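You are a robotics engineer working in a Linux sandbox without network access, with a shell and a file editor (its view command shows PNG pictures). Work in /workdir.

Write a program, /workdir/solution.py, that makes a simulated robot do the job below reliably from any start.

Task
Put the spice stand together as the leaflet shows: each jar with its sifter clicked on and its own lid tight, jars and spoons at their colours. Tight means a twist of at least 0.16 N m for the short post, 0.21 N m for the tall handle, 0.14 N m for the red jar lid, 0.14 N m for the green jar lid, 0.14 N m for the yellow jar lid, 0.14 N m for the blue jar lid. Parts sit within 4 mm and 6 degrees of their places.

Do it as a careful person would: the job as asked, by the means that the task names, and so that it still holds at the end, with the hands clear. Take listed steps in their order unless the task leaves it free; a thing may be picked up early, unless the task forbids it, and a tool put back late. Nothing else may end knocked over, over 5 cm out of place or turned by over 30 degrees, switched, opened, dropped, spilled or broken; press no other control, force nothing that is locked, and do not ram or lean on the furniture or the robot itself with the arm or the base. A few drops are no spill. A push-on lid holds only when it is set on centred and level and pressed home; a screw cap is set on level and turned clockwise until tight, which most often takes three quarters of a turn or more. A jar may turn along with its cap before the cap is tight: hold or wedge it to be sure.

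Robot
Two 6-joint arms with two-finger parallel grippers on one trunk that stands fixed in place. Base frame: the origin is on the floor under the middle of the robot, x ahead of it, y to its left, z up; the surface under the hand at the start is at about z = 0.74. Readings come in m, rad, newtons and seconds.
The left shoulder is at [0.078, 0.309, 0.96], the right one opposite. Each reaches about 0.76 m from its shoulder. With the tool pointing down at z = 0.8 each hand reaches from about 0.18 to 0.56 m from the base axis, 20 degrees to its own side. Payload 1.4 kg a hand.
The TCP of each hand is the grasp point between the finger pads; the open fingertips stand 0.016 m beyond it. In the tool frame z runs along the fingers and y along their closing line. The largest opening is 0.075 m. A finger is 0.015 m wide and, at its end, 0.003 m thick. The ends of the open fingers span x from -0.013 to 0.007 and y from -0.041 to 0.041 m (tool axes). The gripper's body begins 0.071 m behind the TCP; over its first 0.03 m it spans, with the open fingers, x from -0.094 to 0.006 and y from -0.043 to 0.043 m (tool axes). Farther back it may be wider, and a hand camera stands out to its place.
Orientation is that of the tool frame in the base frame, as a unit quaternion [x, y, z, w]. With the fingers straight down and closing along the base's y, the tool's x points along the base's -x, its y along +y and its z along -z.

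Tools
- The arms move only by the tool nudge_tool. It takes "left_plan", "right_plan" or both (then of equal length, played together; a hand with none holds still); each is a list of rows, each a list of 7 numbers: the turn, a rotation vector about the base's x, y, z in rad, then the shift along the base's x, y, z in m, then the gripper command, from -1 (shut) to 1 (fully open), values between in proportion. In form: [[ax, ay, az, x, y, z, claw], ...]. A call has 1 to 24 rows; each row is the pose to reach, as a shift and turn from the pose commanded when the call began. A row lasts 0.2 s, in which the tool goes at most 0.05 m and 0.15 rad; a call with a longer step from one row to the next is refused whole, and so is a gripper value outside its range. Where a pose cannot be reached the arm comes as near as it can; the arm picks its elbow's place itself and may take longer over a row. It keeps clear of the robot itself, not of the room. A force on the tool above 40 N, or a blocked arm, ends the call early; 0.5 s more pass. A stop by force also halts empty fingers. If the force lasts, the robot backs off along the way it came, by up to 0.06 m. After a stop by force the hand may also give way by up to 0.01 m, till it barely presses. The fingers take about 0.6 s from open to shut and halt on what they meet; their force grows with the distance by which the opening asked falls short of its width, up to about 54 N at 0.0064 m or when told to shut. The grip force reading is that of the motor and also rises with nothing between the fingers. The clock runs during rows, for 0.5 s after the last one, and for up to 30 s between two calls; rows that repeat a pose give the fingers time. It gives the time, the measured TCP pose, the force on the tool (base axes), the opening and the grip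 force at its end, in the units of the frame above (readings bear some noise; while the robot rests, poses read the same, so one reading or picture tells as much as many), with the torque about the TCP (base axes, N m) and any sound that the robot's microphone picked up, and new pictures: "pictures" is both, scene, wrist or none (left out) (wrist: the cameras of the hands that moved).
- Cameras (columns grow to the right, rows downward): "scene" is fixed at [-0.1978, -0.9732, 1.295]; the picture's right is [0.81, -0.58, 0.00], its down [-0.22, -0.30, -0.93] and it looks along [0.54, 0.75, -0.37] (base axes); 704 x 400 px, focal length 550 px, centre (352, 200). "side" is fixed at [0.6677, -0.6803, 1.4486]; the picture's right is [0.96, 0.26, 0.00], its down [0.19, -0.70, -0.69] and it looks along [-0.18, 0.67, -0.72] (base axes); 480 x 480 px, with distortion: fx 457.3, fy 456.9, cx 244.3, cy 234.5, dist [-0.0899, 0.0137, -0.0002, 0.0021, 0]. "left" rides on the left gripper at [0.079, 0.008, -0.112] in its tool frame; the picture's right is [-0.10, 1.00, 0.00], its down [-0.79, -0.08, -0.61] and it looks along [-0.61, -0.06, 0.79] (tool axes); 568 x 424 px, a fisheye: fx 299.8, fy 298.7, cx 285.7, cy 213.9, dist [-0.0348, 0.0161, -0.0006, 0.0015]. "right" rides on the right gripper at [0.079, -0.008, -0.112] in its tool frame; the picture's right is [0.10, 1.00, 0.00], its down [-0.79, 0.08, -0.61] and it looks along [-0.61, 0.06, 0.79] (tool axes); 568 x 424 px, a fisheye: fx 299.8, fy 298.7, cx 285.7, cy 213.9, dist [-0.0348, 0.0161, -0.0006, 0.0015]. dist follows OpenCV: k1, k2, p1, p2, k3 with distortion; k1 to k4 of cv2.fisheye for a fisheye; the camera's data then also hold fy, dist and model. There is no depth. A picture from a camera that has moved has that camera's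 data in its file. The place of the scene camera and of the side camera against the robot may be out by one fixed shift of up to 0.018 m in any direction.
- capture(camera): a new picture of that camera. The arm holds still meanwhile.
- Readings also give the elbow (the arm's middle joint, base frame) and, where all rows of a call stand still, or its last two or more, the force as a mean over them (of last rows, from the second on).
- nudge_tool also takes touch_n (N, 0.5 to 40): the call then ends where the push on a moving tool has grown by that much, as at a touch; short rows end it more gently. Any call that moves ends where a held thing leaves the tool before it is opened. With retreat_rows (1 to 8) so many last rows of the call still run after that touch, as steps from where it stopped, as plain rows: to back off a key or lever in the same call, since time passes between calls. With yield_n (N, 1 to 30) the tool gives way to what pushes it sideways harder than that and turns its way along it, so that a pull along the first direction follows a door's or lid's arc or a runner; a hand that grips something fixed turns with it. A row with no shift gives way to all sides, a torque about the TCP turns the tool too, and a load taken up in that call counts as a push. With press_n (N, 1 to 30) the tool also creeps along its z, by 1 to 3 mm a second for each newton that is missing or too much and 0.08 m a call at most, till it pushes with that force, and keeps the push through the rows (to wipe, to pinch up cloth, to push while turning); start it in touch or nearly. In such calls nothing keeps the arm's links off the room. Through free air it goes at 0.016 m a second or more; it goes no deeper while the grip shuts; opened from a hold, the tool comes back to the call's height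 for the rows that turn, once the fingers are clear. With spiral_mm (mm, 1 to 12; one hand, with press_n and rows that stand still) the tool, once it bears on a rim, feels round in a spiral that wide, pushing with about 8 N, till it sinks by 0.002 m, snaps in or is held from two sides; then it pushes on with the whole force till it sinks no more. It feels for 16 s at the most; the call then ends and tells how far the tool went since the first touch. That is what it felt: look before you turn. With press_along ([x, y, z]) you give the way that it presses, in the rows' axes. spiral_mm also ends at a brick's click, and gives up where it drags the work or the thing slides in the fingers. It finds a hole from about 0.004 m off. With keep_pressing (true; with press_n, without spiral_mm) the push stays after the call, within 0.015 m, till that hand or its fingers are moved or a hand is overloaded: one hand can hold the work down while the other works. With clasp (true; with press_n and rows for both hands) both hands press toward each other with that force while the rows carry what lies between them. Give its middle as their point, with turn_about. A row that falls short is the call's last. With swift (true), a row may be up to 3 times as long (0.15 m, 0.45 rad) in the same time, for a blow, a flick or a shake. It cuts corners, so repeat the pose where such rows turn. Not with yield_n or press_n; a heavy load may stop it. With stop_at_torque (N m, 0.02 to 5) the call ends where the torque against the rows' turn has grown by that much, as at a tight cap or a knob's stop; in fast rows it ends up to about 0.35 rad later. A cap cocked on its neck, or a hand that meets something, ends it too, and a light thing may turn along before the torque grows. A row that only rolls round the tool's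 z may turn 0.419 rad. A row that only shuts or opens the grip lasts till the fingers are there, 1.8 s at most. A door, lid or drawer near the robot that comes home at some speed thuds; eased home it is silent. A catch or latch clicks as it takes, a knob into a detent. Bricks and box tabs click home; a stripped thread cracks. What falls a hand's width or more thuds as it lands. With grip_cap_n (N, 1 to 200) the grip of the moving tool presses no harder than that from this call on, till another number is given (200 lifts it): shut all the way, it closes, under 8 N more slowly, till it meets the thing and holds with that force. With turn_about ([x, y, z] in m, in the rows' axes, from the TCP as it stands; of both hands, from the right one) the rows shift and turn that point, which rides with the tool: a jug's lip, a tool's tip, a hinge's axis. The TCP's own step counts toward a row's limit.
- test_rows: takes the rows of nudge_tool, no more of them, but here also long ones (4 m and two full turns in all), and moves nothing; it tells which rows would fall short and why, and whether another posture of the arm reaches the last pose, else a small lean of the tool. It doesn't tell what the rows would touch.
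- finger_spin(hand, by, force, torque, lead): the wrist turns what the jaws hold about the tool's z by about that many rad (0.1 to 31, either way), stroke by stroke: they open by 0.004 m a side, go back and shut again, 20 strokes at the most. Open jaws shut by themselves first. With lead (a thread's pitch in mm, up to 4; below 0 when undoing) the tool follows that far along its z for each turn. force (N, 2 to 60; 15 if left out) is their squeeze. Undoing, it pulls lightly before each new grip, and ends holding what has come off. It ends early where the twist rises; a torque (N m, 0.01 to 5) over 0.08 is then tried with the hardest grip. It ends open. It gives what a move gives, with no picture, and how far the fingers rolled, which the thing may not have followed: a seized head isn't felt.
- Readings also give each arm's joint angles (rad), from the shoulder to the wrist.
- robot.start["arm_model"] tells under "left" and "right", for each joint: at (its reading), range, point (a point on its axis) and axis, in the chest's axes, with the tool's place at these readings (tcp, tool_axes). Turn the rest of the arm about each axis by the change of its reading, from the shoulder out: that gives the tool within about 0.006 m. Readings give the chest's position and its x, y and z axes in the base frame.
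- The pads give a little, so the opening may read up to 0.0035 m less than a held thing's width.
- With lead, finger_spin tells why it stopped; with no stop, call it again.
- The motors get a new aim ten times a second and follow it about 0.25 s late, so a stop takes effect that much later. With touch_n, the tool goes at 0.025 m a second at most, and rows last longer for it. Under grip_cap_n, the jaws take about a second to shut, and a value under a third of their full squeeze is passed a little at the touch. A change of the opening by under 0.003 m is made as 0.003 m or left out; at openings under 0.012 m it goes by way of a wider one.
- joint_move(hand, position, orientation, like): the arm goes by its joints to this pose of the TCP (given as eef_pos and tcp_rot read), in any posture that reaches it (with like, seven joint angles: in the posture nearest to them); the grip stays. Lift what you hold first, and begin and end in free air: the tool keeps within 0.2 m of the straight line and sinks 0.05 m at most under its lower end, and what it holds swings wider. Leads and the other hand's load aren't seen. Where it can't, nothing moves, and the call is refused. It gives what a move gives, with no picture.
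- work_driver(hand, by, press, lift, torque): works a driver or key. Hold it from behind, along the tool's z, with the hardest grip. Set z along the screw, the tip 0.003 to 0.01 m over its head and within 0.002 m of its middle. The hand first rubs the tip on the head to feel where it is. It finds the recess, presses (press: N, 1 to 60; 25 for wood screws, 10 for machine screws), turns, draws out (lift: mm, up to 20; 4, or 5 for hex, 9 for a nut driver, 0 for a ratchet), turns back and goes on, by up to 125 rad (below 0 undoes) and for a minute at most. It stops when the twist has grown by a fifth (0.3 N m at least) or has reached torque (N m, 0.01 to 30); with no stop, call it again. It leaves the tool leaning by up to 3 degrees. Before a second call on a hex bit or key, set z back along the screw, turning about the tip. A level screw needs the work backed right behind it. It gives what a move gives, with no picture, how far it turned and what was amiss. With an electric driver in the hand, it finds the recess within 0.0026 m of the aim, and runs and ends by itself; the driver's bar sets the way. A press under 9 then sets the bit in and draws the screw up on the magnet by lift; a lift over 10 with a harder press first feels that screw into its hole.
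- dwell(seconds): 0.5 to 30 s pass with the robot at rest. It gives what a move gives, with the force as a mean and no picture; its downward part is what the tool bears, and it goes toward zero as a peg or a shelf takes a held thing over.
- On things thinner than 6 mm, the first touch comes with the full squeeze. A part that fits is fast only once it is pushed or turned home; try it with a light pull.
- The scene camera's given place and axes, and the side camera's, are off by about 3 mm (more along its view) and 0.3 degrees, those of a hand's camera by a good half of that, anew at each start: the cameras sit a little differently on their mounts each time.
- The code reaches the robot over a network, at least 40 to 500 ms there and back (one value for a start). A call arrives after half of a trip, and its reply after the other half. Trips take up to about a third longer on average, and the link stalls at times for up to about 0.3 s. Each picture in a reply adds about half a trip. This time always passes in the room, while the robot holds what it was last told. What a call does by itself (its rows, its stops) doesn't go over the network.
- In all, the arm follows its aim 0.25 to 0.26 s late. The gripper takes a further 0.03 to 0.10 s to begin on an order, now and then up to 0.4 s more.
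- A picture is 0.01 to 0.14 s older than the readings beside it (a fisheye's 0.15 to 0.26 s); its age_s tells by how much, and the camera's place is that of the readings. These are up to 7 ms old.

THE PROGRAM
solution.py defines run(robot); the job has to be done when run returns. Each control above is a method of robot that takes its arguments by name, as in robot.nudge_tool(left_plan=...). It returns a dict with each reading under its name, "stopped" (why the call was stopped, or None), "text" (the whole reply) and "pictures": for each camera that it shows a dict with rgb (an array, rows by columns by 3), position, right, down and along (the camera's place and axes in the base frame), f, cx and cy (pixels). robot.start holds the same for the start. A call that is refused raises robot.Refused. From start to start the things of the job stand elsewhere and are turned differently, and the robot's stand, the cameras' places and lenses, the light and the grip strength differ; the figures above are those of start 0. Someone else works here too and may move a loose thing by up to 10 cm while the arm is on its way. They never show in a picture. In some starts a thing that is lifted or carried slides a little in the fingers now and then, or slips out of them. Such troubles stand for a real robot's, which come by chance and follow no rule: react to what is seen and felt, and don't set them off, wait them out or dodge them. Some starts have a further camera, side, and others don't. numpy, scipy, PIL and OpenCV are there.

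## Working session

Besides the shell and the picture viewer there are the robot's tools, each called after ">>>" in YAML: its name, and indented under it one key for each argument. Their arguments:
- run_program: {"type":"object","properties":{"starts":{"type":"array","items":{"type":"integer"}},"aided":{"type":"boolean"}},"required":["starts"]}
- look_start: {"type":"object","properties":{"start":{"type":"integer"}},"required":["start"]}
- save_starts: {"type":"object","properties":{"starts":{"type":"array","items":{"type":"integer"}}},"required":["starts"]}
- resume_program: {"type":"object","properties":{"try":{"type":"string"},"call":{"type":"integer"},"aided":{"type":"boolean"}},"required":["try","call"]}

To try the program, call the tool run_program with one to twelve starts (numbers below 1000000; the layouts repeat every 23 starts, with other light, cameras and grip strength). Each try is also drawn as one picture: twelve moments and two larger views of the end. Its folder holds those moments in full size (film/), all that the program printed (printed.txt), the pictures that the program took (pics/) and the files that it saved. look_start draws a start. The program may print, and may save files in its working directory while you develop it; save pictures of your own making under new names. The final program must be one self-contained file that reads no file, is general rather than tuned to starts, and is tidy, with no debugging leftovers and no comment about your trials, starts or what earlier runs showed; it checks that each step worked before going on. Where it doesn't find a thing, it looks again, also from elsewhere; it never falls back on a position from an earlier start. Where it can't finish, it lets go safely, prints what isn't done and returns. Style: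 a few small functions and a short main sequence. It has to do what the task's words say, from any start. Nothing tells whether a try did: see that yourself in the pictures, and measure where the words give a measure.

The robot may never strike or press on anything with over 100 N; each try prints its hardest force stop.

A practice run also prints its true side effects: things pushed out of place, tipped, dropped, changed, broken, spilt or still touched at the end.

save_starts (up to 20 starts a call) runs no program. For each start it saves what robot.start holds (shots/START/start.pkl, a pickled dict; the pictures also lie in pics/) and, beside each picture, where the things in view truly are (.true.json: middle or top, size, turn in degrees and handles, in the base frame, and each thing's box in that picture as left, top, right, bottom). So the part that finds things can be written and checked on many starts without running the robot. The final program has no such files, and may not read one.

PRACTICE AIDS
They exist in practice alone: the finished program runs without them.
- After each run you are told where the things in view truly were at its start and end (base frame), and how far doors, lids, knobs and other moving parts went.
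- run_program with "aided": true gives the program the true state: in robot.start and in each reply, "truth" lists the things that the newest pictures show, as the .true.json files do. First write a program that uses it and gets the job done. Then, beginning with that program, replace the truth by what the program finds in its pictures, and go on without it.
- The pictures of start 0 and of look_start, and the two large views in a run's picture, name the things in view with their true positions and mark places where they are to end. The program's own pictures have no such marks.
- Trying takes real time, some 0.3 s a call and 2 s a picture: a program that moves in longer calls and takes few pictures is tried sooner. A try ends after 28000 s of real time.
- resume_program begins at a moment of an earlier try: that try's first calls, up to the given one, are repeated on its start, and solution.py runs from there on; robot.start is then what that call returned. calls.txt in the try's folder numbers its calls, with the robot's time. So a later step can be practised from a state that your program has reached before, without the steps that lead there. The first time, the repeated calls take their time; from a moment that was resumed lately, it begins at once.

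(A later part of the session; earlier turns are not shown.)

```bash
cd /workdir && cat src/g_hands.py
```

```text
# ---------------------------------------------------------------- looking and handling

PARK = (0.24, 0.34, 1.0, 0, 0, 0)       # x, y to the arm's own side, z, heading from outward, pitch, roll
LOOKOUTS = [(0.28, 0.20, 1.00, 0, 0, 0), (0.38, 0.29, 1.02, 0, 0.35, 0.5), (0.48, 0.22, 1.00, 0, 0.55, -0.4),
            (0.48, 0.08, 0.99, 0, 0.5, 0.3), (0.37, 0.03, 0.98, -0.5, 0.35, -0.3), (0.27, 0.06, 0.99, 0, 0.05, 0.9),
            (0.38, 0.16, 0.97, 1.0, 0.35, 0), (0.38, 0.16, 0.97, -0.8, 0.3, -0.6)]


def lookout(arm, x, y, z, yaw, pitch, roll):
    heading = np.arctan2(y - 0.3, x - 0.06) + yaw
    return tool_pose([x, arm.side * y, z], arm.side * heading, pitch, arm.side * roll)


class Cell:
    """The two arms, what they know of the table, and what they can do on it."""

    def __init__(self, robot):
        self.robot, self.arms = robot, [Arm(robot, hand) for hand in ("left", "right")]
        self.scene = Scene(self.arms)
        self.planner = Planner(self.scene)
        self.core, self.tours = self.planner.hull, 0
        self.suspects, self.fresh, self.stale, self.upset = set(), set(), False, False

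    def tour(self):
        """Pictures of the table from both hands, each time from somewhat different places."""
        views = []
        for arm in self.arms:
            for place in [] if arm.load else LOOKOUTS:
                whim = self.planner.random.uniform(-1, 1, 6) * [0.03, 0.03, 0.01, 0.2, 0.05, 0.3] * (self.tours > 0)
                pose = lookout(arm, *(place + whim))
                q, spare = ik(arm.side, pose)
                if spare > 0.05 and self.planner.gap(arm, q[None], OPEN)[0] > 0.015:
                    self.travel(arm, pose)
                    views.append(arm.picture())
        self.tours += 1
        return views

    def survey(self):
        """Looks the table over, calibrates the arms and finds the parts."""
        scene, planner = self.scene, self.planner
        for arm in self.arms:
            arm.reset()
        views = self.tour()
        scene.calibrate(views)
        for count in (10, 18, 20):
            for part in scene.all[:count]:
                if part.lost:
                    self.find(part, views)
            for view in views:
                scene.absorb(view)
            if not scene.known:
                raise Trouble("no part is in sight")
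            planner.hull = patch(scene.known)
            self.core = patch([part for part in scene.known if part.round])
        if scene.plate.found:
            planner.taboo.append((scene.plate.middle, 0.1))
        for _ in range(3):
            if any(part.lost for part in scene.all if part.kind not in ("spoon", "sifter")):
                self.search()

    def search(self):
        """Looks the table over again for parts that are missing, have moved, or have not been seen clearly."""
        self.stale = False
        views = self.tour()
        shares = {part: 0 for part in self.scene.all if part.lost and part.parent not in (None, *self.arms)}
        for part in shares:
            part.lost = False
        for view in views:
            for part, share in self.scene.absorb(view).items():
                shares[part] = max(share, shares.get(part, 0))
        for part in self.scene.known:
            part.lost = shares.get(part, 1) < 0.5 and not part.seated
        for part in self.scene.all:
            if part.vague and all(part is not arm.load for arm in self.arms):
                self.find(part, views)

    def find(self, part, views):
        """Finds a part in the pictures, unless an earlier find was clearer. A mounted plate stands for the base."""
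        if part.wooden:
            return self.find_wooden(part, views)
        scene = self.scene
        sought = scene.plate if part is scene.base and scene.plate.seated else part
        evidence, pose = scene.find(sought, views, outside(self.planner.hull, GRID).max(-1) < 0.13)
        if sought is not part:
            pose = pose @ inv(sought.pose) @ part.pose
            pose = scene.table.spot(pose[:3, 3], rotvec(pose)[2])
        if evidence > max(part.evidence * (not part.lost), 0.27) or (part.lost and not part.socketed):
            scene.put(part, pose, scene.table, sigma(4, 3, 3, 3) if part.kind == "plate" else sigma(0.2, 4, 3, 0.2))
            part.evidence, part.lost = evidence, evidence < (0.5 if part.kind == "sifter" else 0.27)

    def find_wooden(self, part, views):
        """Wood is hard to tell from the table: looks closely at one likely place after another, the old one first."""
        scene, old, ruled_out, views = self.scene, (part.parent, part.local), [], list(views)
        areas = [outside(self.core, GRID).max(-1) < 0.13] * 5 + [outside(self.planner.hull, GRID).max(-1) < 0.05] * 2
        if part.parent not in (None, *self.arms):
            areas = [around(part.middle, 0.13)] * 2 + areas[2:]
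        if part.parent is scene.table and self.examine(part, scene.settled(part, part.pose), views):
            return
        for area in areas:
            for place in ruled_out:
                area = area & ~around(place, 0.025)
            _, pose = scene.find(part, views, area, ruled_out)
            if self.examine(part, pose, views):
                return
            ruled_out.append(apply(pose, part.height / 2 * Z))
        part.parent, part.local = old

    def close_views(self, part):
        """Pictures of a part from three sides. They are taken in for all else, while this part counts as lost."""
        views = []
        for arm, tool in self.planner.vantages(part, 3):
            self.travel(arm, tool)
            views.append(arm.picture())
        part.lost = True
        for view in views:
            self.notice(view)
        return views

    def examine(self, part, pose, views):
        """Whether close pictures, which are added to the views, show a wooden part at about this place."""
        scene = self.scene
        scene.put(part, pose, scene.table, sigma(0.2, 6, 8, 0.2))
        middle, close = shift(part.middle), self.close_views(part)
        views += close
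        poses = [pose, middle @ about(Z, np.pi) @ inv(middle) @ pose,
                 scene.find(part, close, around(middle[:3, 3], 0.03))[1]]
        pose = scene.best_fit(part, poses, close, (sigma(0, 6, 8, 0), sigma(0, 2, 2, 0)))
        scene.put(part, scene.settled(part, pose), scene.table, sigma(0.2, 4, 3, 0.2))
        support = sum(scene.absorb(view, part).get(part, 0.42) - 0.52 for view in close)
        part.evidence, part.lost = 1, support <= 0 or scene.overlaps(part, part.pose)
        return not part.lost

    def parking(self, arm):
        """The pose in which a hand waits; its load keeps its tilt."""
        pose = lookout(arm, *PARK)
        if not arm.load:
            return pose
        spots = shift(pose[:3, 3] + np.outer([0.03, 0.09, 0.15], X))
        poses = (spots[:, None] @ SPINS @ frame(arm.pose[:3, :3])).reshape(-1, 4, 4)
        q, spare = ik(arm.side, poses)
        unfit = (spare < 0.1) | (self.planner.gap(arm, q, arm.gap) < 0.02)
        return poses[(norm(q - ik(arm.side, pose)[0]) + 99 * unfit).argmin()]

    def travel(self, arm, pose):
        """Takes a hand to a pose by a free way, with the other arm out of it."""
        for other in self.arms:
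            if other is not arm and stride(other.pose, parked := self.parking(other)) > 1 + bool(other.load):
                other.drive(Way(self.planner, other, ik(other.side, parked)[0]).path())
        arm.drive(Way(self.planner, arm, ik(arm.side, pose)[0]).path())

    def notice(self, view, first=None):
        """Takes in a picture, and notes loose parts that seem gone."""
        support = self.scene.absorb(view, first)
        gone = {part for part, share in support.items() if share < 0.25 and part.parent is self.scene.table
                and norm(part.middle - view.tool[:3, 3]) < (0.35 if part.kind in ("jar", "base") else 0.15)}
        self.stale |= not gone <= self.suspects
        self.suspects |= gone
        self.fresh |= support.keys()
        return support

    def look(self, arm, part, unseen=0):
        """Takes a picture. Gives the share of this part's edges that are where they should be."""
        if arm.load:
            self.scene.loosen(arm.load, np.array([0.15, 0.3, 0.15, 0.3, 0.1, 0.3]) * np.repeat([DEG, MM], 3), arm.pose)
        return self.notice(arm.picture(), part).get(part, unseen)

    def inspect(self, part, good=lambda: True):
        """Looks at a part from up to three sides, till it is seen well. Gives the best share of its edges found."""
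        seen = 0
        for arm, tool in self.planner.vantages(part, 3):
            self.travel(arm, tool)
            if part.seated:
                self.scene.jostle(part)
            seen = max(seen, share := self.look(arm, part))
            if share >= 0.5 and good():
                break
        return seen

    def watch(self, arm, pose):
        """Looks for each loose jar that could have been moved to where the hand is going."""
        centres, radii = arm_balls(arm.side, ik(arm.side, pose)[0], OPEN)
        low = centres[centres[:, 2] - radii < SKY - 0.01]
        for jar in self.scene.jars if len(low) and getattr(arm.load, "kind", None) != "jar" else []:
            if jar.found and jar.loose and jar not in self.fresh and jar.distance(low).min() < 0.11:
                for _, tool in self.planner.vantages(jar, 1, [arm]):
                    self.travel(arm, tool)
                    self.look(arm, jar)

    def descend(self, arm, part, pose):
        """Comes down to the pose that the function gives, once a look from above has shown that all is as it was."""
        seen, self.fresh = 0, set()
        for rise in self.planner.descent(arm, pose()):
            self.travel(arm, shift(rise * Z) @ pose())
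            seen = self.check_load(arm) if arm.load else self.look(arm, part)
            if rise:
                self.watch(arm, pose() @ shift(0.03 * Z))
            if self.stale:
                raise Trouble("something has been moved")
        return seen

    def opening(self, arm, part, tool, width):
        """The widest useful opening that keeps the fingers off the neighbours."""
        others = [other for other in self.scene.known if other is not part]
        q = ik(arm.side, tool @ shift(np.outer([0, -0.02, -0.04], Z)))[0]
        for play in (0.012, 0.008):
            gaps = self.planner.part_gaps(others, *arm_balls(arm.side, q, min(width + 2 * play, OPEN)))
            if gaps.min() > 3 * MM and aim_gap(arm, q, width + 2 * play).min() > 0:
                return min(width + 2 * play, OPEN)
        return width + 2 * PLAY

    def reach_for(self, arm, part, tool, width):
        """Brings the open fingers round a part, looking at it on the way. Where the closing line slants,
        they narrow step by step to stay over the table, and close gently, the upper one first."""
        arm.opening = self.opening(arm, part, part.pose @ tool, width)
        for inspected in (False, True):
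            seen = self.descend(arm, part, lambda: part.pose @ tool @ shift(-0.06 * Z))
            arm.glide(part.pose @ tool @ shift(-0.02 * Z))
            if self.look(arm, part, seen) >= 0.36 or inspected:
                break
            arm.glide(arm.pose @ shift(-0.04 * Z))
            if self.inspect(part) < 0.36:
                part.lost = not part.seated
                raise Trouble(f"the {part.name} is not where it was")
        pose = part.pose @ tool
        short, slant = pose @ shift(-self.planner.shortfall(arm, pose, width) * Z), pose[2, 1]
        if abs(slant) < 0.15:
            arm.settle(short, within=1.3 * MM)
            return
        arm.settle(pose @ shift(-0.02 * Z), within=2 * MM)
        arm.jaws(width + 2 * PLAY)
        arm.settle(short @ shift(-0.003 * Z), within=1.3 * MM)
        self.look(arm, part)
        arm.jaws(width + 1.2 * PLAY)
        arm.settle(part.pose @ tool @ shift(-np.sign(slant) * MM * Y), within=1.3 * MM)
        arm.jaws(0, 6)

    def pick(self, move):
        """Takes a part and lifts it."""
        arm, part, scene = move.arm, move.part, self.scene
        ways = grips(part.kind, part.colour)
        width, point = ways.widths[move.grip], ways.points[move.grip]
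        self.reach_for(arm, part, move.tool, width)
        arm.jaws(0, GRIPS[part.kind][3])
        if not -4.5 * MM < arm.gap - width < 3 * MM:
            self.stale = True
            raise Trouble(f"the fingers missed the {part.name}")
        arm.origin, local = part.pose, inv(arm.pose) @ part.pose
        axis, point = local[:3, 2], apply(local, point)
        square = frame(turn(np.cross(axis, unit(axis * [1, 0, 1]))))
        local = shift(point * [1, 0, 1]) @ square @ shift(-point) @ local
        doubt = np.array([0.7, 1, 0.7, 0.8, 0.3, 0.8] if part.round and not part.lying else [1, 2, 1, 1.5, 0.3, 1.5])
        scene.put(part, arm.pose @ local, arm, doubt * np.repeat([DEG, MM], 3), arm.pose @ shift(point))
        if not part.round:
            scene.loosen(part, sigma(0, 5, 0, 0), part.pose @ shift(ways.points[move.grip]))
        arm.load, arm.width, part.seated = part, width, False
        arm.glide(shift(0.03 * Z) @ arm.pose, 0.3)
        self.check_load(arm)

    def check_load(self, arm):
        """Measures how a part sits in the fingers, and notices if it has left them."""
        part = arm.load
        seen = self.look(arm, part, 0.4)
        if arm.gap < arm.width - 5 * MM:
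            arm.load, part.lost, self.stale = None, True, True
            raise Trouble(f"the {part.name} has left the fingers")
        return seen

    def let_go(self, arm, width):
        """Opens the fingers and draws them back."""
        arm.jaws(min(width + 2 * PLAY, OPEN))
        arm.load, arm.bias = None, arm.bias * 0
        arm.glide(arm.pose @ shift(-0.05 * Z), 0.3)

    def spins(self, arm, goal, rise):
        """The tool poses, in the goal's frame, in which the held part could be brought there, and their costs."""
        part = arm.load
        tools = (SPINS if part.spins(goal) else about(Z, np.arange(-1, 2) * 0.1 * (goal[2, 2] > 0.7))) @ inv(part.local)
        costs = self.planner.rate(arm, part, goal @ tools, np.full(len(tools), arm.width), rise, np.inf, 0, 3 * MM)
        return tools, np.minimum(costs, 99)

    def spin_for(self, arm, goal, rise):
        tools, costs = self.spins(arm, goal, rise)
        if costs.min() == 99:
            raise Trouble(f"the {arm.load.name} cannot be put there as it is held")
        return tools[costs.argmin()]

    @staticmethod
    def fitted(arm, tool):
        """The tool pose nearest to this one that puts the held part exactly on the goal's axis."""
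        D = tool @ arm.load.local
        return about(Z, np.arctan2(D[1, 0] - D[0, 1], D[0, 0] + D[1, 1])) @ inv(arm.load.local)

    def set_down(self, arm, goal, over=0):
        """Puts the held part on the table, or lets go of it a little over it."""
        part, scene = arm.load, self.scene
        tool = self.spin_for(arm, shift(over * Z) @ goal, 0.03)
        self.descend(arm, part, lambda: shift((over + 0.03) * Z) @ goal @ self.fitted(arm, tool))
        goal = shift((over + (scene.settled(part, goal) - goal)[2, 3]) * Z) @ goal
        arm.glide(shift(0.004 * Z) @ goal @ self.fitted(arm, tool), 0.3)
        arm.push([shift(-0.001 * Z) @ goal @ self.fitted(arm, tool)], -2.0 * Z)
        arm.relax()
        scene.put(part, scene.settled(part, part.pose), scene.table, sigma(0.2, 5, 3, 0.2))
        self.let_go(arm, arm.width)
        self.stale |= self.look(arm, part) < 0.36

    def draw(self, move, force):
        """Slides a part that the hand grips or bears on along the table, and notes where it should then be."""
        arm, part, start = move.arm, move.part, move.arm.pose
        step = (move.goal - part.pose)[:3, 3] * [1, 1, 0]
        poses = between(start, shift(step) @ start, int(norm(step) / (4 * MM)) + 1)
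        stopped = arm.push(poses, force[0] * unit(step) - force[1] * Z)
        arm.relax()
        gone = shift((arm.pose - start)[:3, 3] * [1, 1, 0])
        self.scene.put(part, gone @ part.pose, self.scene.table, sigma(0.1, 5, 4, 0.1))
        if stopped:
            raise Trouble(f"the {part.name} does not slide")

    def slide_base(self, move):
        """Slides the base by its stud."""
        arm, width = move.arm, grips("base", None).widths[move.grip]
        self.reach_for(arm, move.part, move.tool, width)
        arm.jaws(0, GRIPS["base"][3])
        if abs(arm.gap - width) > 4.5 * MM:
            raise Trouble("the fingers missed the stud of the base")
        self.draw(move, (5, -1))
        self.let_go(arm, width)
        self.stale |= self.look(arm, move.part) < 0.5

    def pull(self, move):
        """Draws a part that is too far off to be gripped nearer with the fingertips."""
        arm, part = move.arm, move.part
        arm.jaws(0, GRIPS["press"][3])
        step = move.goal @ inv(part.pose)
        self.descend(arm, part, lambda: shift(0.015 * Z) @ step @ part.pose @ move.tool)
        arm.settle(shift(0.012 * Z) @ part.pose @ move.tool, within=2 * MM)
        self.look(arm, part)
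        arm.push([shift(-0.004 * Z) @ part.pose @ move.tool], -3 * Z, 16 * MM * Z)
        self.draw(move, (1.5, 3))
        arm.glide(shift(0.03 * Z) @ arm.pose)
        arm.jaws(OPEN)
        self.stale |= self.look(arm, part) < 0.5

    def carry_out(self, move):
        """Brings a part to another place on the table."""
        if move.part is self.scene.base:
            self.slide_base(move)
        elif move.grip is None:
            self.pull(move)
        else:
            self.pick(move)
            self.set_down(move.arm, move.goal)
```

```bash
cd /workdir && cat src/h_job.py
```

```text
# ---------------------------------------------------------------- joining the parts

Thread = namedtuple("Thread", "tight pitch grip step")      # step: half degrees by which it is twisted on at the end
THREADS = {"post": Thread(0.16, 1.25 * MM, 50, 8), "handle": Thread(0.21, 1.25 * MM, 50, 8),
           "lid": Thread(0.14, 4 * MM, 60, 14)}
SUNFLOWER = polar(np.sqrt(np.arange(16)), 2.4 * np.arange(16))


class Fitter(Cell):
    """Sets parts into their seats, screws them tight and clicks them home."""

    def probe(self, arm, over, spread):
        """Dabs the held part onto its seat at one spot after another, till it goes in."""
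        part = arm.load
        fit, foot, drift, jams = FITS[part.kind], part.local[:3, 3], np.zeros(3), 0

        def spot():
            return (inv(part.place) @ part.pose)[:3, 3]

        def bear(spots, shares):
            if arm.push(over(np.array(spots)), np.outer(shares, -fit.push * Z), foot):
                raise Trouble(f"the {part.name} meets something")

        rim = fit.mouth
        for aside in SUNFLOWER * fit.spacing * spread:
            hop = [aside + drift + (rim + rise * MM) * Z for rise in (5, 5, 5, 3.5, 2, 0.5, -1, -2)]
            bear([spot() * [1, 1, 0] + hop[0] * Z, *hop], [0, 0, 0, 0, 0, 0, 0.2, 0.6, 1])
            drift += 0.3 * (aside - spot()) * [1, 1, 0]
            step = 4 * MM
            while spot()[2] < rim - 1.3 * MM:
                rim, level = spot()[2], spot() * [0.5, 0.5, 0]
                bear(level + np.outer(np.linspace(rim, max(rim - step, fit.rest - 2 * MM), 4), Z), np.ones(4))
                step = min(2 * step, 12 * MM)
            rim = spot()[2]
            jams += rim < fit.mouth - 7 * MM
            if rim < fit.rest + fit.slack or jams > 3:
                break
        return rim < fit.rest + fit.slack

    def enter(self, arm):
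        """Lowers the held part into its seat, feeling for it in ever wider circles."""
        part = arm.load
        mouth, rest, slack, *_ = FITS[part.kind]
        tool = self.spin_for(arm, part.place @ shift(rest * Z), mouth - rest + 0.015)

        def over(spot):
            return part.place @ shift(spot) @ self.fitted(arm, tool)

        self.descend(arm, part, lambda: over((mouth + 0.015) * Z))
        for k, spread in enumerate((1, 1.45, 1.9, 1.25)):
            arm.glide(over((mouth + 6 * MM) * Z), 0.3)
            self.check_load(arm)
            arm.settle(over((mouth + 4 * MM) * Z), part.local[:3, 3], 1.2 * MM)
            entered = self.probe(arm, over, spread)
            self.scene.jostle(part)
            seen = self.check_load(arm)
            arm.relax()
            miss = (inv(part.place) @ part.pose)[:3, 3]
            if entered and seen >= 0.4 - 0.1 * k and norm(miss[:2]) < 4 * MM and miss[2] < (rest + slack + mouth) / 2:
                return
        raise Trouble(f"the {part.name} does not enter its seat")

    def insert(self, arm):
        """Leaves the held part in its seat. One that slips from the fingers right over it may have fallen in."""
        part = arm.load
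        mouth, rest, slack, *_ = FITS[part.kind]
        for hand in self.arms:
            hand.snapped = False
        try:
            self.enter(arm)
        except Trouble:
            if arm.gap > arm.width - 5 * MM or norm((inv(part.place) @ part.pose)[:2, 3]) > 0.01:
                raise
        rest *= part.kind != "spoon"
        yaw = about(Z, rotvec(inv(part.place) @ part.pose)[2] * (not part.round))
        self.scene.put(part, part.place @ shift(rest * Z) @ yaw, part.holder, sigma(1.5, 6, 0.6, 2))
        part.seated = True
        self.let_go(arm, arm.width)
        if not (part.socketed or self.sits(arm, part, min(rest + slack + 3 * MM, mouth - 1.5 * MM))):
            part.seated = False
            raise Trouble(f"the {part.name} does not sit in its place")

    def sits(self, arm, part, height):
        """Whether pictures, if need be from several sides, show a part level in its seat and under this height."""
        def good():
            miss = inv(part.seat) @ part.local
            return miss[2, 3] < height and norm(miss[:2, 3]) < 5 * MM and miss[2, 2] > np.cos(6 * DEG)

        seen = self.look(arm, part)
        if seen < 0.5 or not good():
            self.scene.loosen(part, sigma(1.5, 5, 0.8, 2.5))
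            seen = max(seen, self.inspect(part, good))
        if seen < 0.42:
            part.seated, part.lost = False, True
        return part.seated and good()

    def wind(self, arm, part, tool, span, reserve):
        """Turns the gripped part clockwise by up to this angle. Gives the angle reached, and whether the part has
        stood up to the torque that makes it tight: four times with a reserve for the friction in the joints,
        or twice with a large one."""
        (tight, pitch, _, step), press = THREADS[part.kind], PRESSES[part.kind]
        angles = np.arange(0, span + 8 * DEG, 0.5 * DEG)
        sinks = np.minimum(angles * pitch / (2 * np.pi), max((part.local - part.seat)[2, 3], 0))
        path = part.pose @ shift(np.outer(-sinks, Z)) @ about(Z, -angles) @ tool
        point, end = apply(inv(tool), tool[2, 3] * Z), len(path) - 16

        def reached():
            return norm(rotvec(inv(path) @ arm.pose)).argmin()

        def holds():
            strain = 0
            for _ in range(8):
                if strain >= 4 or reached() + step >= len(path):
                    break
                if arm.push(path[[reached() + step]], -press * Z, point):
                    raise Trouble(f"the {part.name} cannot be turned")
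                if (torque := arm.moment(part.middle)) < 0.6 * tight + 0.05:
                    break
                strain += sum(torque > tight + extra for extra in (reserve, 0.18))
            return strain >= 4

        firm = holds()
        for _ in range(8):
            if firm or reached() > end - 12:
                break
            stopped = arm.push(path[reached():end + 1:14][:22], -press * Z, point, stop_at_torque=0.13)
            firm = (stopped or arm.moment(part.middle) > tight) and holds()
        part.local = part.local @ shift(-sinks[reached()] * Z)
        return angles[reached()], firm

    def screw(self, part):
        """Turns a part clockwise, stroke by stroke, till it is tight. A lid is pressed down hard meanwhile,
        so that its jar stays put."""
        arm, tool, width, span, cost = self.planner.stroke(part)
        if cost == np.inf:
            raise Trouble(f"no hand can turn the {part.name}")
        self.reach_for(arm, part, tool, width)
        opening, thread, turned = arm.opening, THREADS[part.kind], 0
        length = FITS[part.kind].rest / thread.pitch * 2 * np.pi
        for _ in range(int((length + 3 * np.pi) / span) + 3):
            arm.settle(part.pose @ tool, within=1.3 * MM)
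            arm.jaws(0, thread.grip)
            if abs(arm.gap - width) > 4.5 * MM:
                raise Trouble(f"the {part.name} is not gripped well")
            angle, firm = self.wind(arm, part, tool, span, 0.1 if turned < length + np.pi else 0.06)
            turned += angle
            arm.relax()
            arm.jaws(opening)
            self.scene.jostle(part)
            if firm:
                self.scene.loosen(self.scene.base, sigma(0, 1, 2, 0))
                self.let_go(arm, width)
                if self.sits(arm, part, 3 * MM):
                    return
                break
            back = np.linspace(-angle, 0, int(angle / (7 * DEG)) + 2)
            arm.drive(ik(arm.side, part.pose @ about(Z, back) @ tool)[0], 1)
            self.look(arm, part)
        raise Trouble(f"the {part.name} does not go down tight")

    def press(self, part):
        """Presses on a sifter with the shut fingertips, harder and harder, till it is heard to snap home."""
        arm, tool, _, _, cost = self.planner.stroke(part, "press", [0])
        if cost == np.inf:
            raise Trouble(f"no hand can press on the {part.name}")
        arm.jaws(0, GRIPS["press"][3])
        self.descend(arm, part, lambda: part.pose @ shift(0.02 * Z) @ tool)
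        arm.settle(part.pose @ shift(0.004 * Z) @ tool, 16 * MM * Z, 1.3 * MM)
        for force in (3, 14, 20, 25, 30, 34, 38, 42):
            if arm.push([part.pose @ tool], -force * Z, 16 * MM * Z) or arm.snapped or norm(arm.force) > 34:
                break
        arm.relax()
        arm.glide(shift(0.03 * Z) @ arm.pose)
        arm.jaws(OPEN)
        self.scene.jostle(part)

    def click(self, part):
        """Clicks a sifter home. One that stays silent under two different presses has to be set on anew."""
        for tried in range(3):
            if any(arm.snapped for arm in self.arms):
                return
            if tried < 2:
                self.press(part)
                self.planner.whim += 2
        part.seated = False
        raise Trouble(f"the {part.name} does not click")

    def stands(self, part):
        """Whether pictures from several sides show a spoon upright in its socket. They tell how it is turned."""
        scene, doubt = self.scene, sigma(2, 6, 0.5, 1.5)
        scene.jostle(part)
        views = self.close_views(part)
        pose = scene.best_fit(part, part.place @ about(Z, circle(12)), views, (sigma(2, 12, 0.5, 1), doubt / 2))
        scene.put(part, pose, part.holder, doubt)
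        support = sum(scene.absorb(view, part).get(part, 0.5) - 0.5 for view in views)
        miss = inv(part.seat) @ part.local
        part.seated = support > 0 and miss[2, 3] < 4 * MM and miss[2, 2] > np.cos(6 * DEG)
        part.lost = not part.seated
        return part.seated

    def swivel(self, part):
        """Takes a spoon lightly by its bowl, sets it upright and turns it outward, as far as one stroke goes.
        Gives whether it went all the way with a finger flat on its rim, which squares it better than pictures can."""
        arm, tool, width, span, cost = self.planner.swivel(part)
        if cost == np.inf:
            raise Trouble(f"no hand can turn the {part.name}")
        before = part.skew
        self.reach_for(arm, part, tool, width)
        arm.jaws(0, 6)
        if abs(arm.gap - width) > 4.5 * MM:
            raise Trouble(f"the {part.name} is not gripped well")
        span += np.angle(np.exp(1j * (part.skew - before)))
        now = inv(part.place) @ part.pose
        yaws = np.arctan2(now[1, 0], now[0, 0]) + np.linspace(0, span, int(abs(span) / (6 * DEG)) + 2)
        upright = part.place @ shift(now[2, 3] * Z) @ about(Z, yaws)
        arm.drive(ik(arm.side, upright @ inv(part.pose) @ arm.pose)[0], 0.7)
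        self.scene.put(part, upright[-1], part.holder, sigma(2, 6, 0.5, 1))
        self.let_go(arm, width)
        return width < 1.5 * part.radius and abs(part.skew) < DEG

    def face(self, part):
        """Turns a spoon in its socket till its bowl is seen to open outward."""
        leeway = 0
        for _ in range(6):
            if not self.stands(part):
                self.stale = True
                raise Trouble(f"the {part.name} does not stand in its socket")
            if abs(part.skew) < leeway:
                return
            leeway = (7 if self.swivel(part) else 2.5) * DEG
        raise Trouble(f"the {part.name} does not face outward")


# ---------------------------------------------------------------- the job

class Job(Fitter):
    """Follows the leaflet part by part, and starts a part anew where something goes wrong."""

    def next_move(self, part):
        """The next move that brings a part nearer to its seat, and whether it ends there."""
        mouth, rest, *_ = FITS[part.kind]
        for yaws in self.planner.facings() if part.kind == "plate" else [[0]]:
            seats = [shift(part.seat[:3, 3]) @ about(Z, yaw) for yaw in yaws]
            goals = [part.holder.pose @ seat @ shift(rest * Z) for seat in seats]
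            if move := self.planner.next_move(part, goals, mouth - rest + 0.015):
                for seat, goal in zip(seats, goals):
                    if move.goal is goal:
                        part.seat = seat
                        return move, True
                return move, False
        raise Trouble(f"no hand can bring the {part.name} to its place")

    def fetch(self, part):
        """Gets a part into a hand that can seat it, clearing the way and changing the grip as needed."""
        for _ in range(8):
            if self.stale or not (part.found and part.holder.found):
                self.search()
            if not (part.found and part.holder.found):
                raise Trouble(f"the {part.name} or its place is not in sight")
            move, last = self.next_move(part)
            if last:
                self.pick(move)
                return move.arm
            self.carry_out(move)
        raise Trouble(f"the {part.name} gets no nearer to its place")

    def berth(self):
        """Slides a base that stands too far off for the work to where the hands reach all round it."""
        for _ in range(8):
            if self.stale or not self.scene.base.found:
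                self.search()
            if not self.scene.base.found or remoteness(self.scene.base.middle) < 0.465:
                return
            if not (move := self.planner.berth()):
                raise Trouble("the base cannot be brought nearer")
            self.carry_out(move)

    def make_room(self, parts):
        """Moves those parts that lie too far off, or will lie too near the stand, to where a hand can take them."""
        base, planner = self.scene.base, self.planner
        for _ in range(10):
            if self.stale:
                self.search()
            hemmed = [part for part in parts
                      if base.found and part.found and part.loose and planner.hemmed(part, part.pose)]
            moves = (planner.clearing(part, [(base.middle, base.radius + 0.03)], 0) for part in hemmed)
            if not (move := next(filter(None, moves), None)):
                return
            self.carry_out(move)

    def mount(self, part):
        if not (part.seated or part.socketed):
            self.insert(self.fetch(part))
        if self.stale:
            self.search()
        if part.kind in THREADS:
            self.screw(part)
        elif part.kind == "sifter":
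            self.click(part)
        elif part.kind == "spoon":
            self.face(part)
        if part.holder.kind == "jar":
            self.scene.put(part, part.place, part.holder, sigma(1, 0, 0.3, 1))
        part.done = True

    def free(self, arm):
        """Gets a hand out of touch with everything."""
        arm.reset()
        arm.bias *= 0
        if arm.load and arm.gap < arm.width - 5 * MM:
            arm.load.lost, arm.load, self.stale = True, None, True
        if not arm.load and arm.opening == 0:
            arm.jaws(min(arm.gap + 2 * PLAY, OPEN))
        for _ in range(4):
            if self.planner.gap(arm, arm.joints[None], arm.gap)[0] < 0.012:
                exits = shift(np.outer([0.02, 0.012, 0], Z)) @ arm.pose @ shift(np.outer([0, -0.012, -0.02], Z))
                q, spare = ik(arm.side, exits)
                arm.glide(exits[(self.planner.gap(arm, q, arm.gap) - (spare < 0)).argmax()], 0.3)

    def put_away(self, arm):
        """Puts the held part back on the table, from where it has to be found afresh."""
        part = arm.load
        spots = self.planner.spots(part, [(self.scene.base.middle, 0.1)], 8)
        spots.insert(0 if arm.origin[2, 3] < TABLE + 0.03 else len(spots), arm.origin)
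        for over in (0, 0.008, 0.02, 0.04):
            costs = [self.spins(arm, shift(over * Z) @ spot, 0.03)[1].min() // 3 for spot in spots]
            if min(costs) < 30:
                break
        self.set_down(arm, spots[np.argmin(costs + self.planner.whim * self.planner.random.random(len(costs)))], over)
        part.evidence, self.stale = 0, True

    def recover(self):
        """Frees the hands, finds what has moved, and puts down what is held."""
        for arm in self.arms:
            self.free(arm)
        if self.stale:
            self.search()
        for arm in self.arms:
            if arm.load:
                self.put_away(arm)
        self.upset = False

    def attempt(self, step, *parts):
        """Tries a step several times, each time in a somewhat different way."""
        self.suspects = set()
        for k in range(7):
            self.planner.whim = 0.5 * k
            try:
                if self.upset:
                    self.recover()
                return step(*parts)
            except (Trouble, self.robot.Refused, ValueError) as trouble:
                print(trouble)
                self.upset = True
                self.stale |= k % 3 == 2
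        return None

    def ease(self, part):
        """How hard it is to take a part as things lie; the easiest goes first."""
        return self.planner.holds(part, part.pose).min() if part.found else np.inf

    def complete(self, step):
        """Does one step of the leaflet. Gives whether all its parts are done."""
        later = sum(self.scene.steps[self.scene.steps.index(step) + 1:], [])
        for _ in range(2):
            self.stale |= any(part.vague for part in self.scene.all)
            self.attempt(self.make_room, later)
            waiting = [part for part in step if not part.done]
            while waiting:
                waiting.sort(key=self.ease)
                self.attempt(self.mount, waiting.pop(0))
            if all(part.done for part in step):
                return True
        return False

    def park(self):
        for arm in self.arms:
            arm.opening = OPEN
            self.travel(arm, lookout(arm, *PARK))

    def release(self):
        """Lowers a part that cannot be put away till it rests on something, and lets go of it there."""
        for arm in self.arms:
            if arm.load:
                height = apply(arm.load.pose, arm.load.shape.skin)[:, 2].min() - TABLE
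                arm.push(between(arm.pose, shift(-height * Z) @ arm.pose, 20), 0 * Z, touch_n=18)
                self.let_go(arm, arm.width)
        self.park()

    def leave(self):
        """Ends with the hands empty and clear of the table."""
        self.attempt(self.park)
        if self.upset:
            self.upset = False
            self.attempt(self.release)


def run(robot):
    job = Job(robot)
    job.attempt(job.survey)
    job.attempt(job.berth)
    for step in job.scene.steps:
        if not job.complete(step):
            break
    job.leave()
    missing = [part.name for step in job.scene.steps for part in step if not part.done]
    print("Not done: " + ", ".join(missing) if missing else "The spice stand is put together.")
```

```bash
cd /workdir; cat dev/dry_all.sh; cat dev/wrapper.py; cat dev/ed.py; cat build.py
```

```text
#!/bin/bash
# dry runs of the given layouts on two processes
cd /workdir; export OMP_NUM_THREADS=1 OPENBLAS_NUM_THREADS=1
echo ${@:-$(seq 0 22)} | tr ' ' '\n' | xargs -P2 -n1 python3 dev/t_way.py 2>&1 | sort -n > /tmp/dry.txt
import sys; sys.path.insert(0,'/workdir/dev')
from hook import *
run=quiet(whole)
import glob
def path(f): return f if '/' in f else glob.glob('/workdir/src/'+f+'*')[0]
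def sub(f,a,b):
    f=path(f); s=open(f).read(); assert s.count(a)==1,(f,s.count(a),a); open(f,'w').write(s.replace(a,b))
def cut(f,a,b,new):
    """replace from the start of a up to (not including) b"""
    f=path(f); s=open(f).read(); assert s.count(a)==1,(f,s.count(a),a); i=s.index(a); j=s.index(b,i+1) if b else len(s); open(f,'w').write(s[:i]+new+s[j:])
import glob,sys
text=''.join(open(f).read() for f in sorted(glob.glob('/workdir/src/[a-z]_*.py')))
open('/workdir/dev/sol.py','w').write(text)
if len(sys.argv)>1:
    open('/workdir/solution.py','w').write(text+('' if sys.argv[1]=='final' else '\n\n'+open('/workdir/dev/hook.py').read()+'\n'+open(sys.argv[1]).read()))
```

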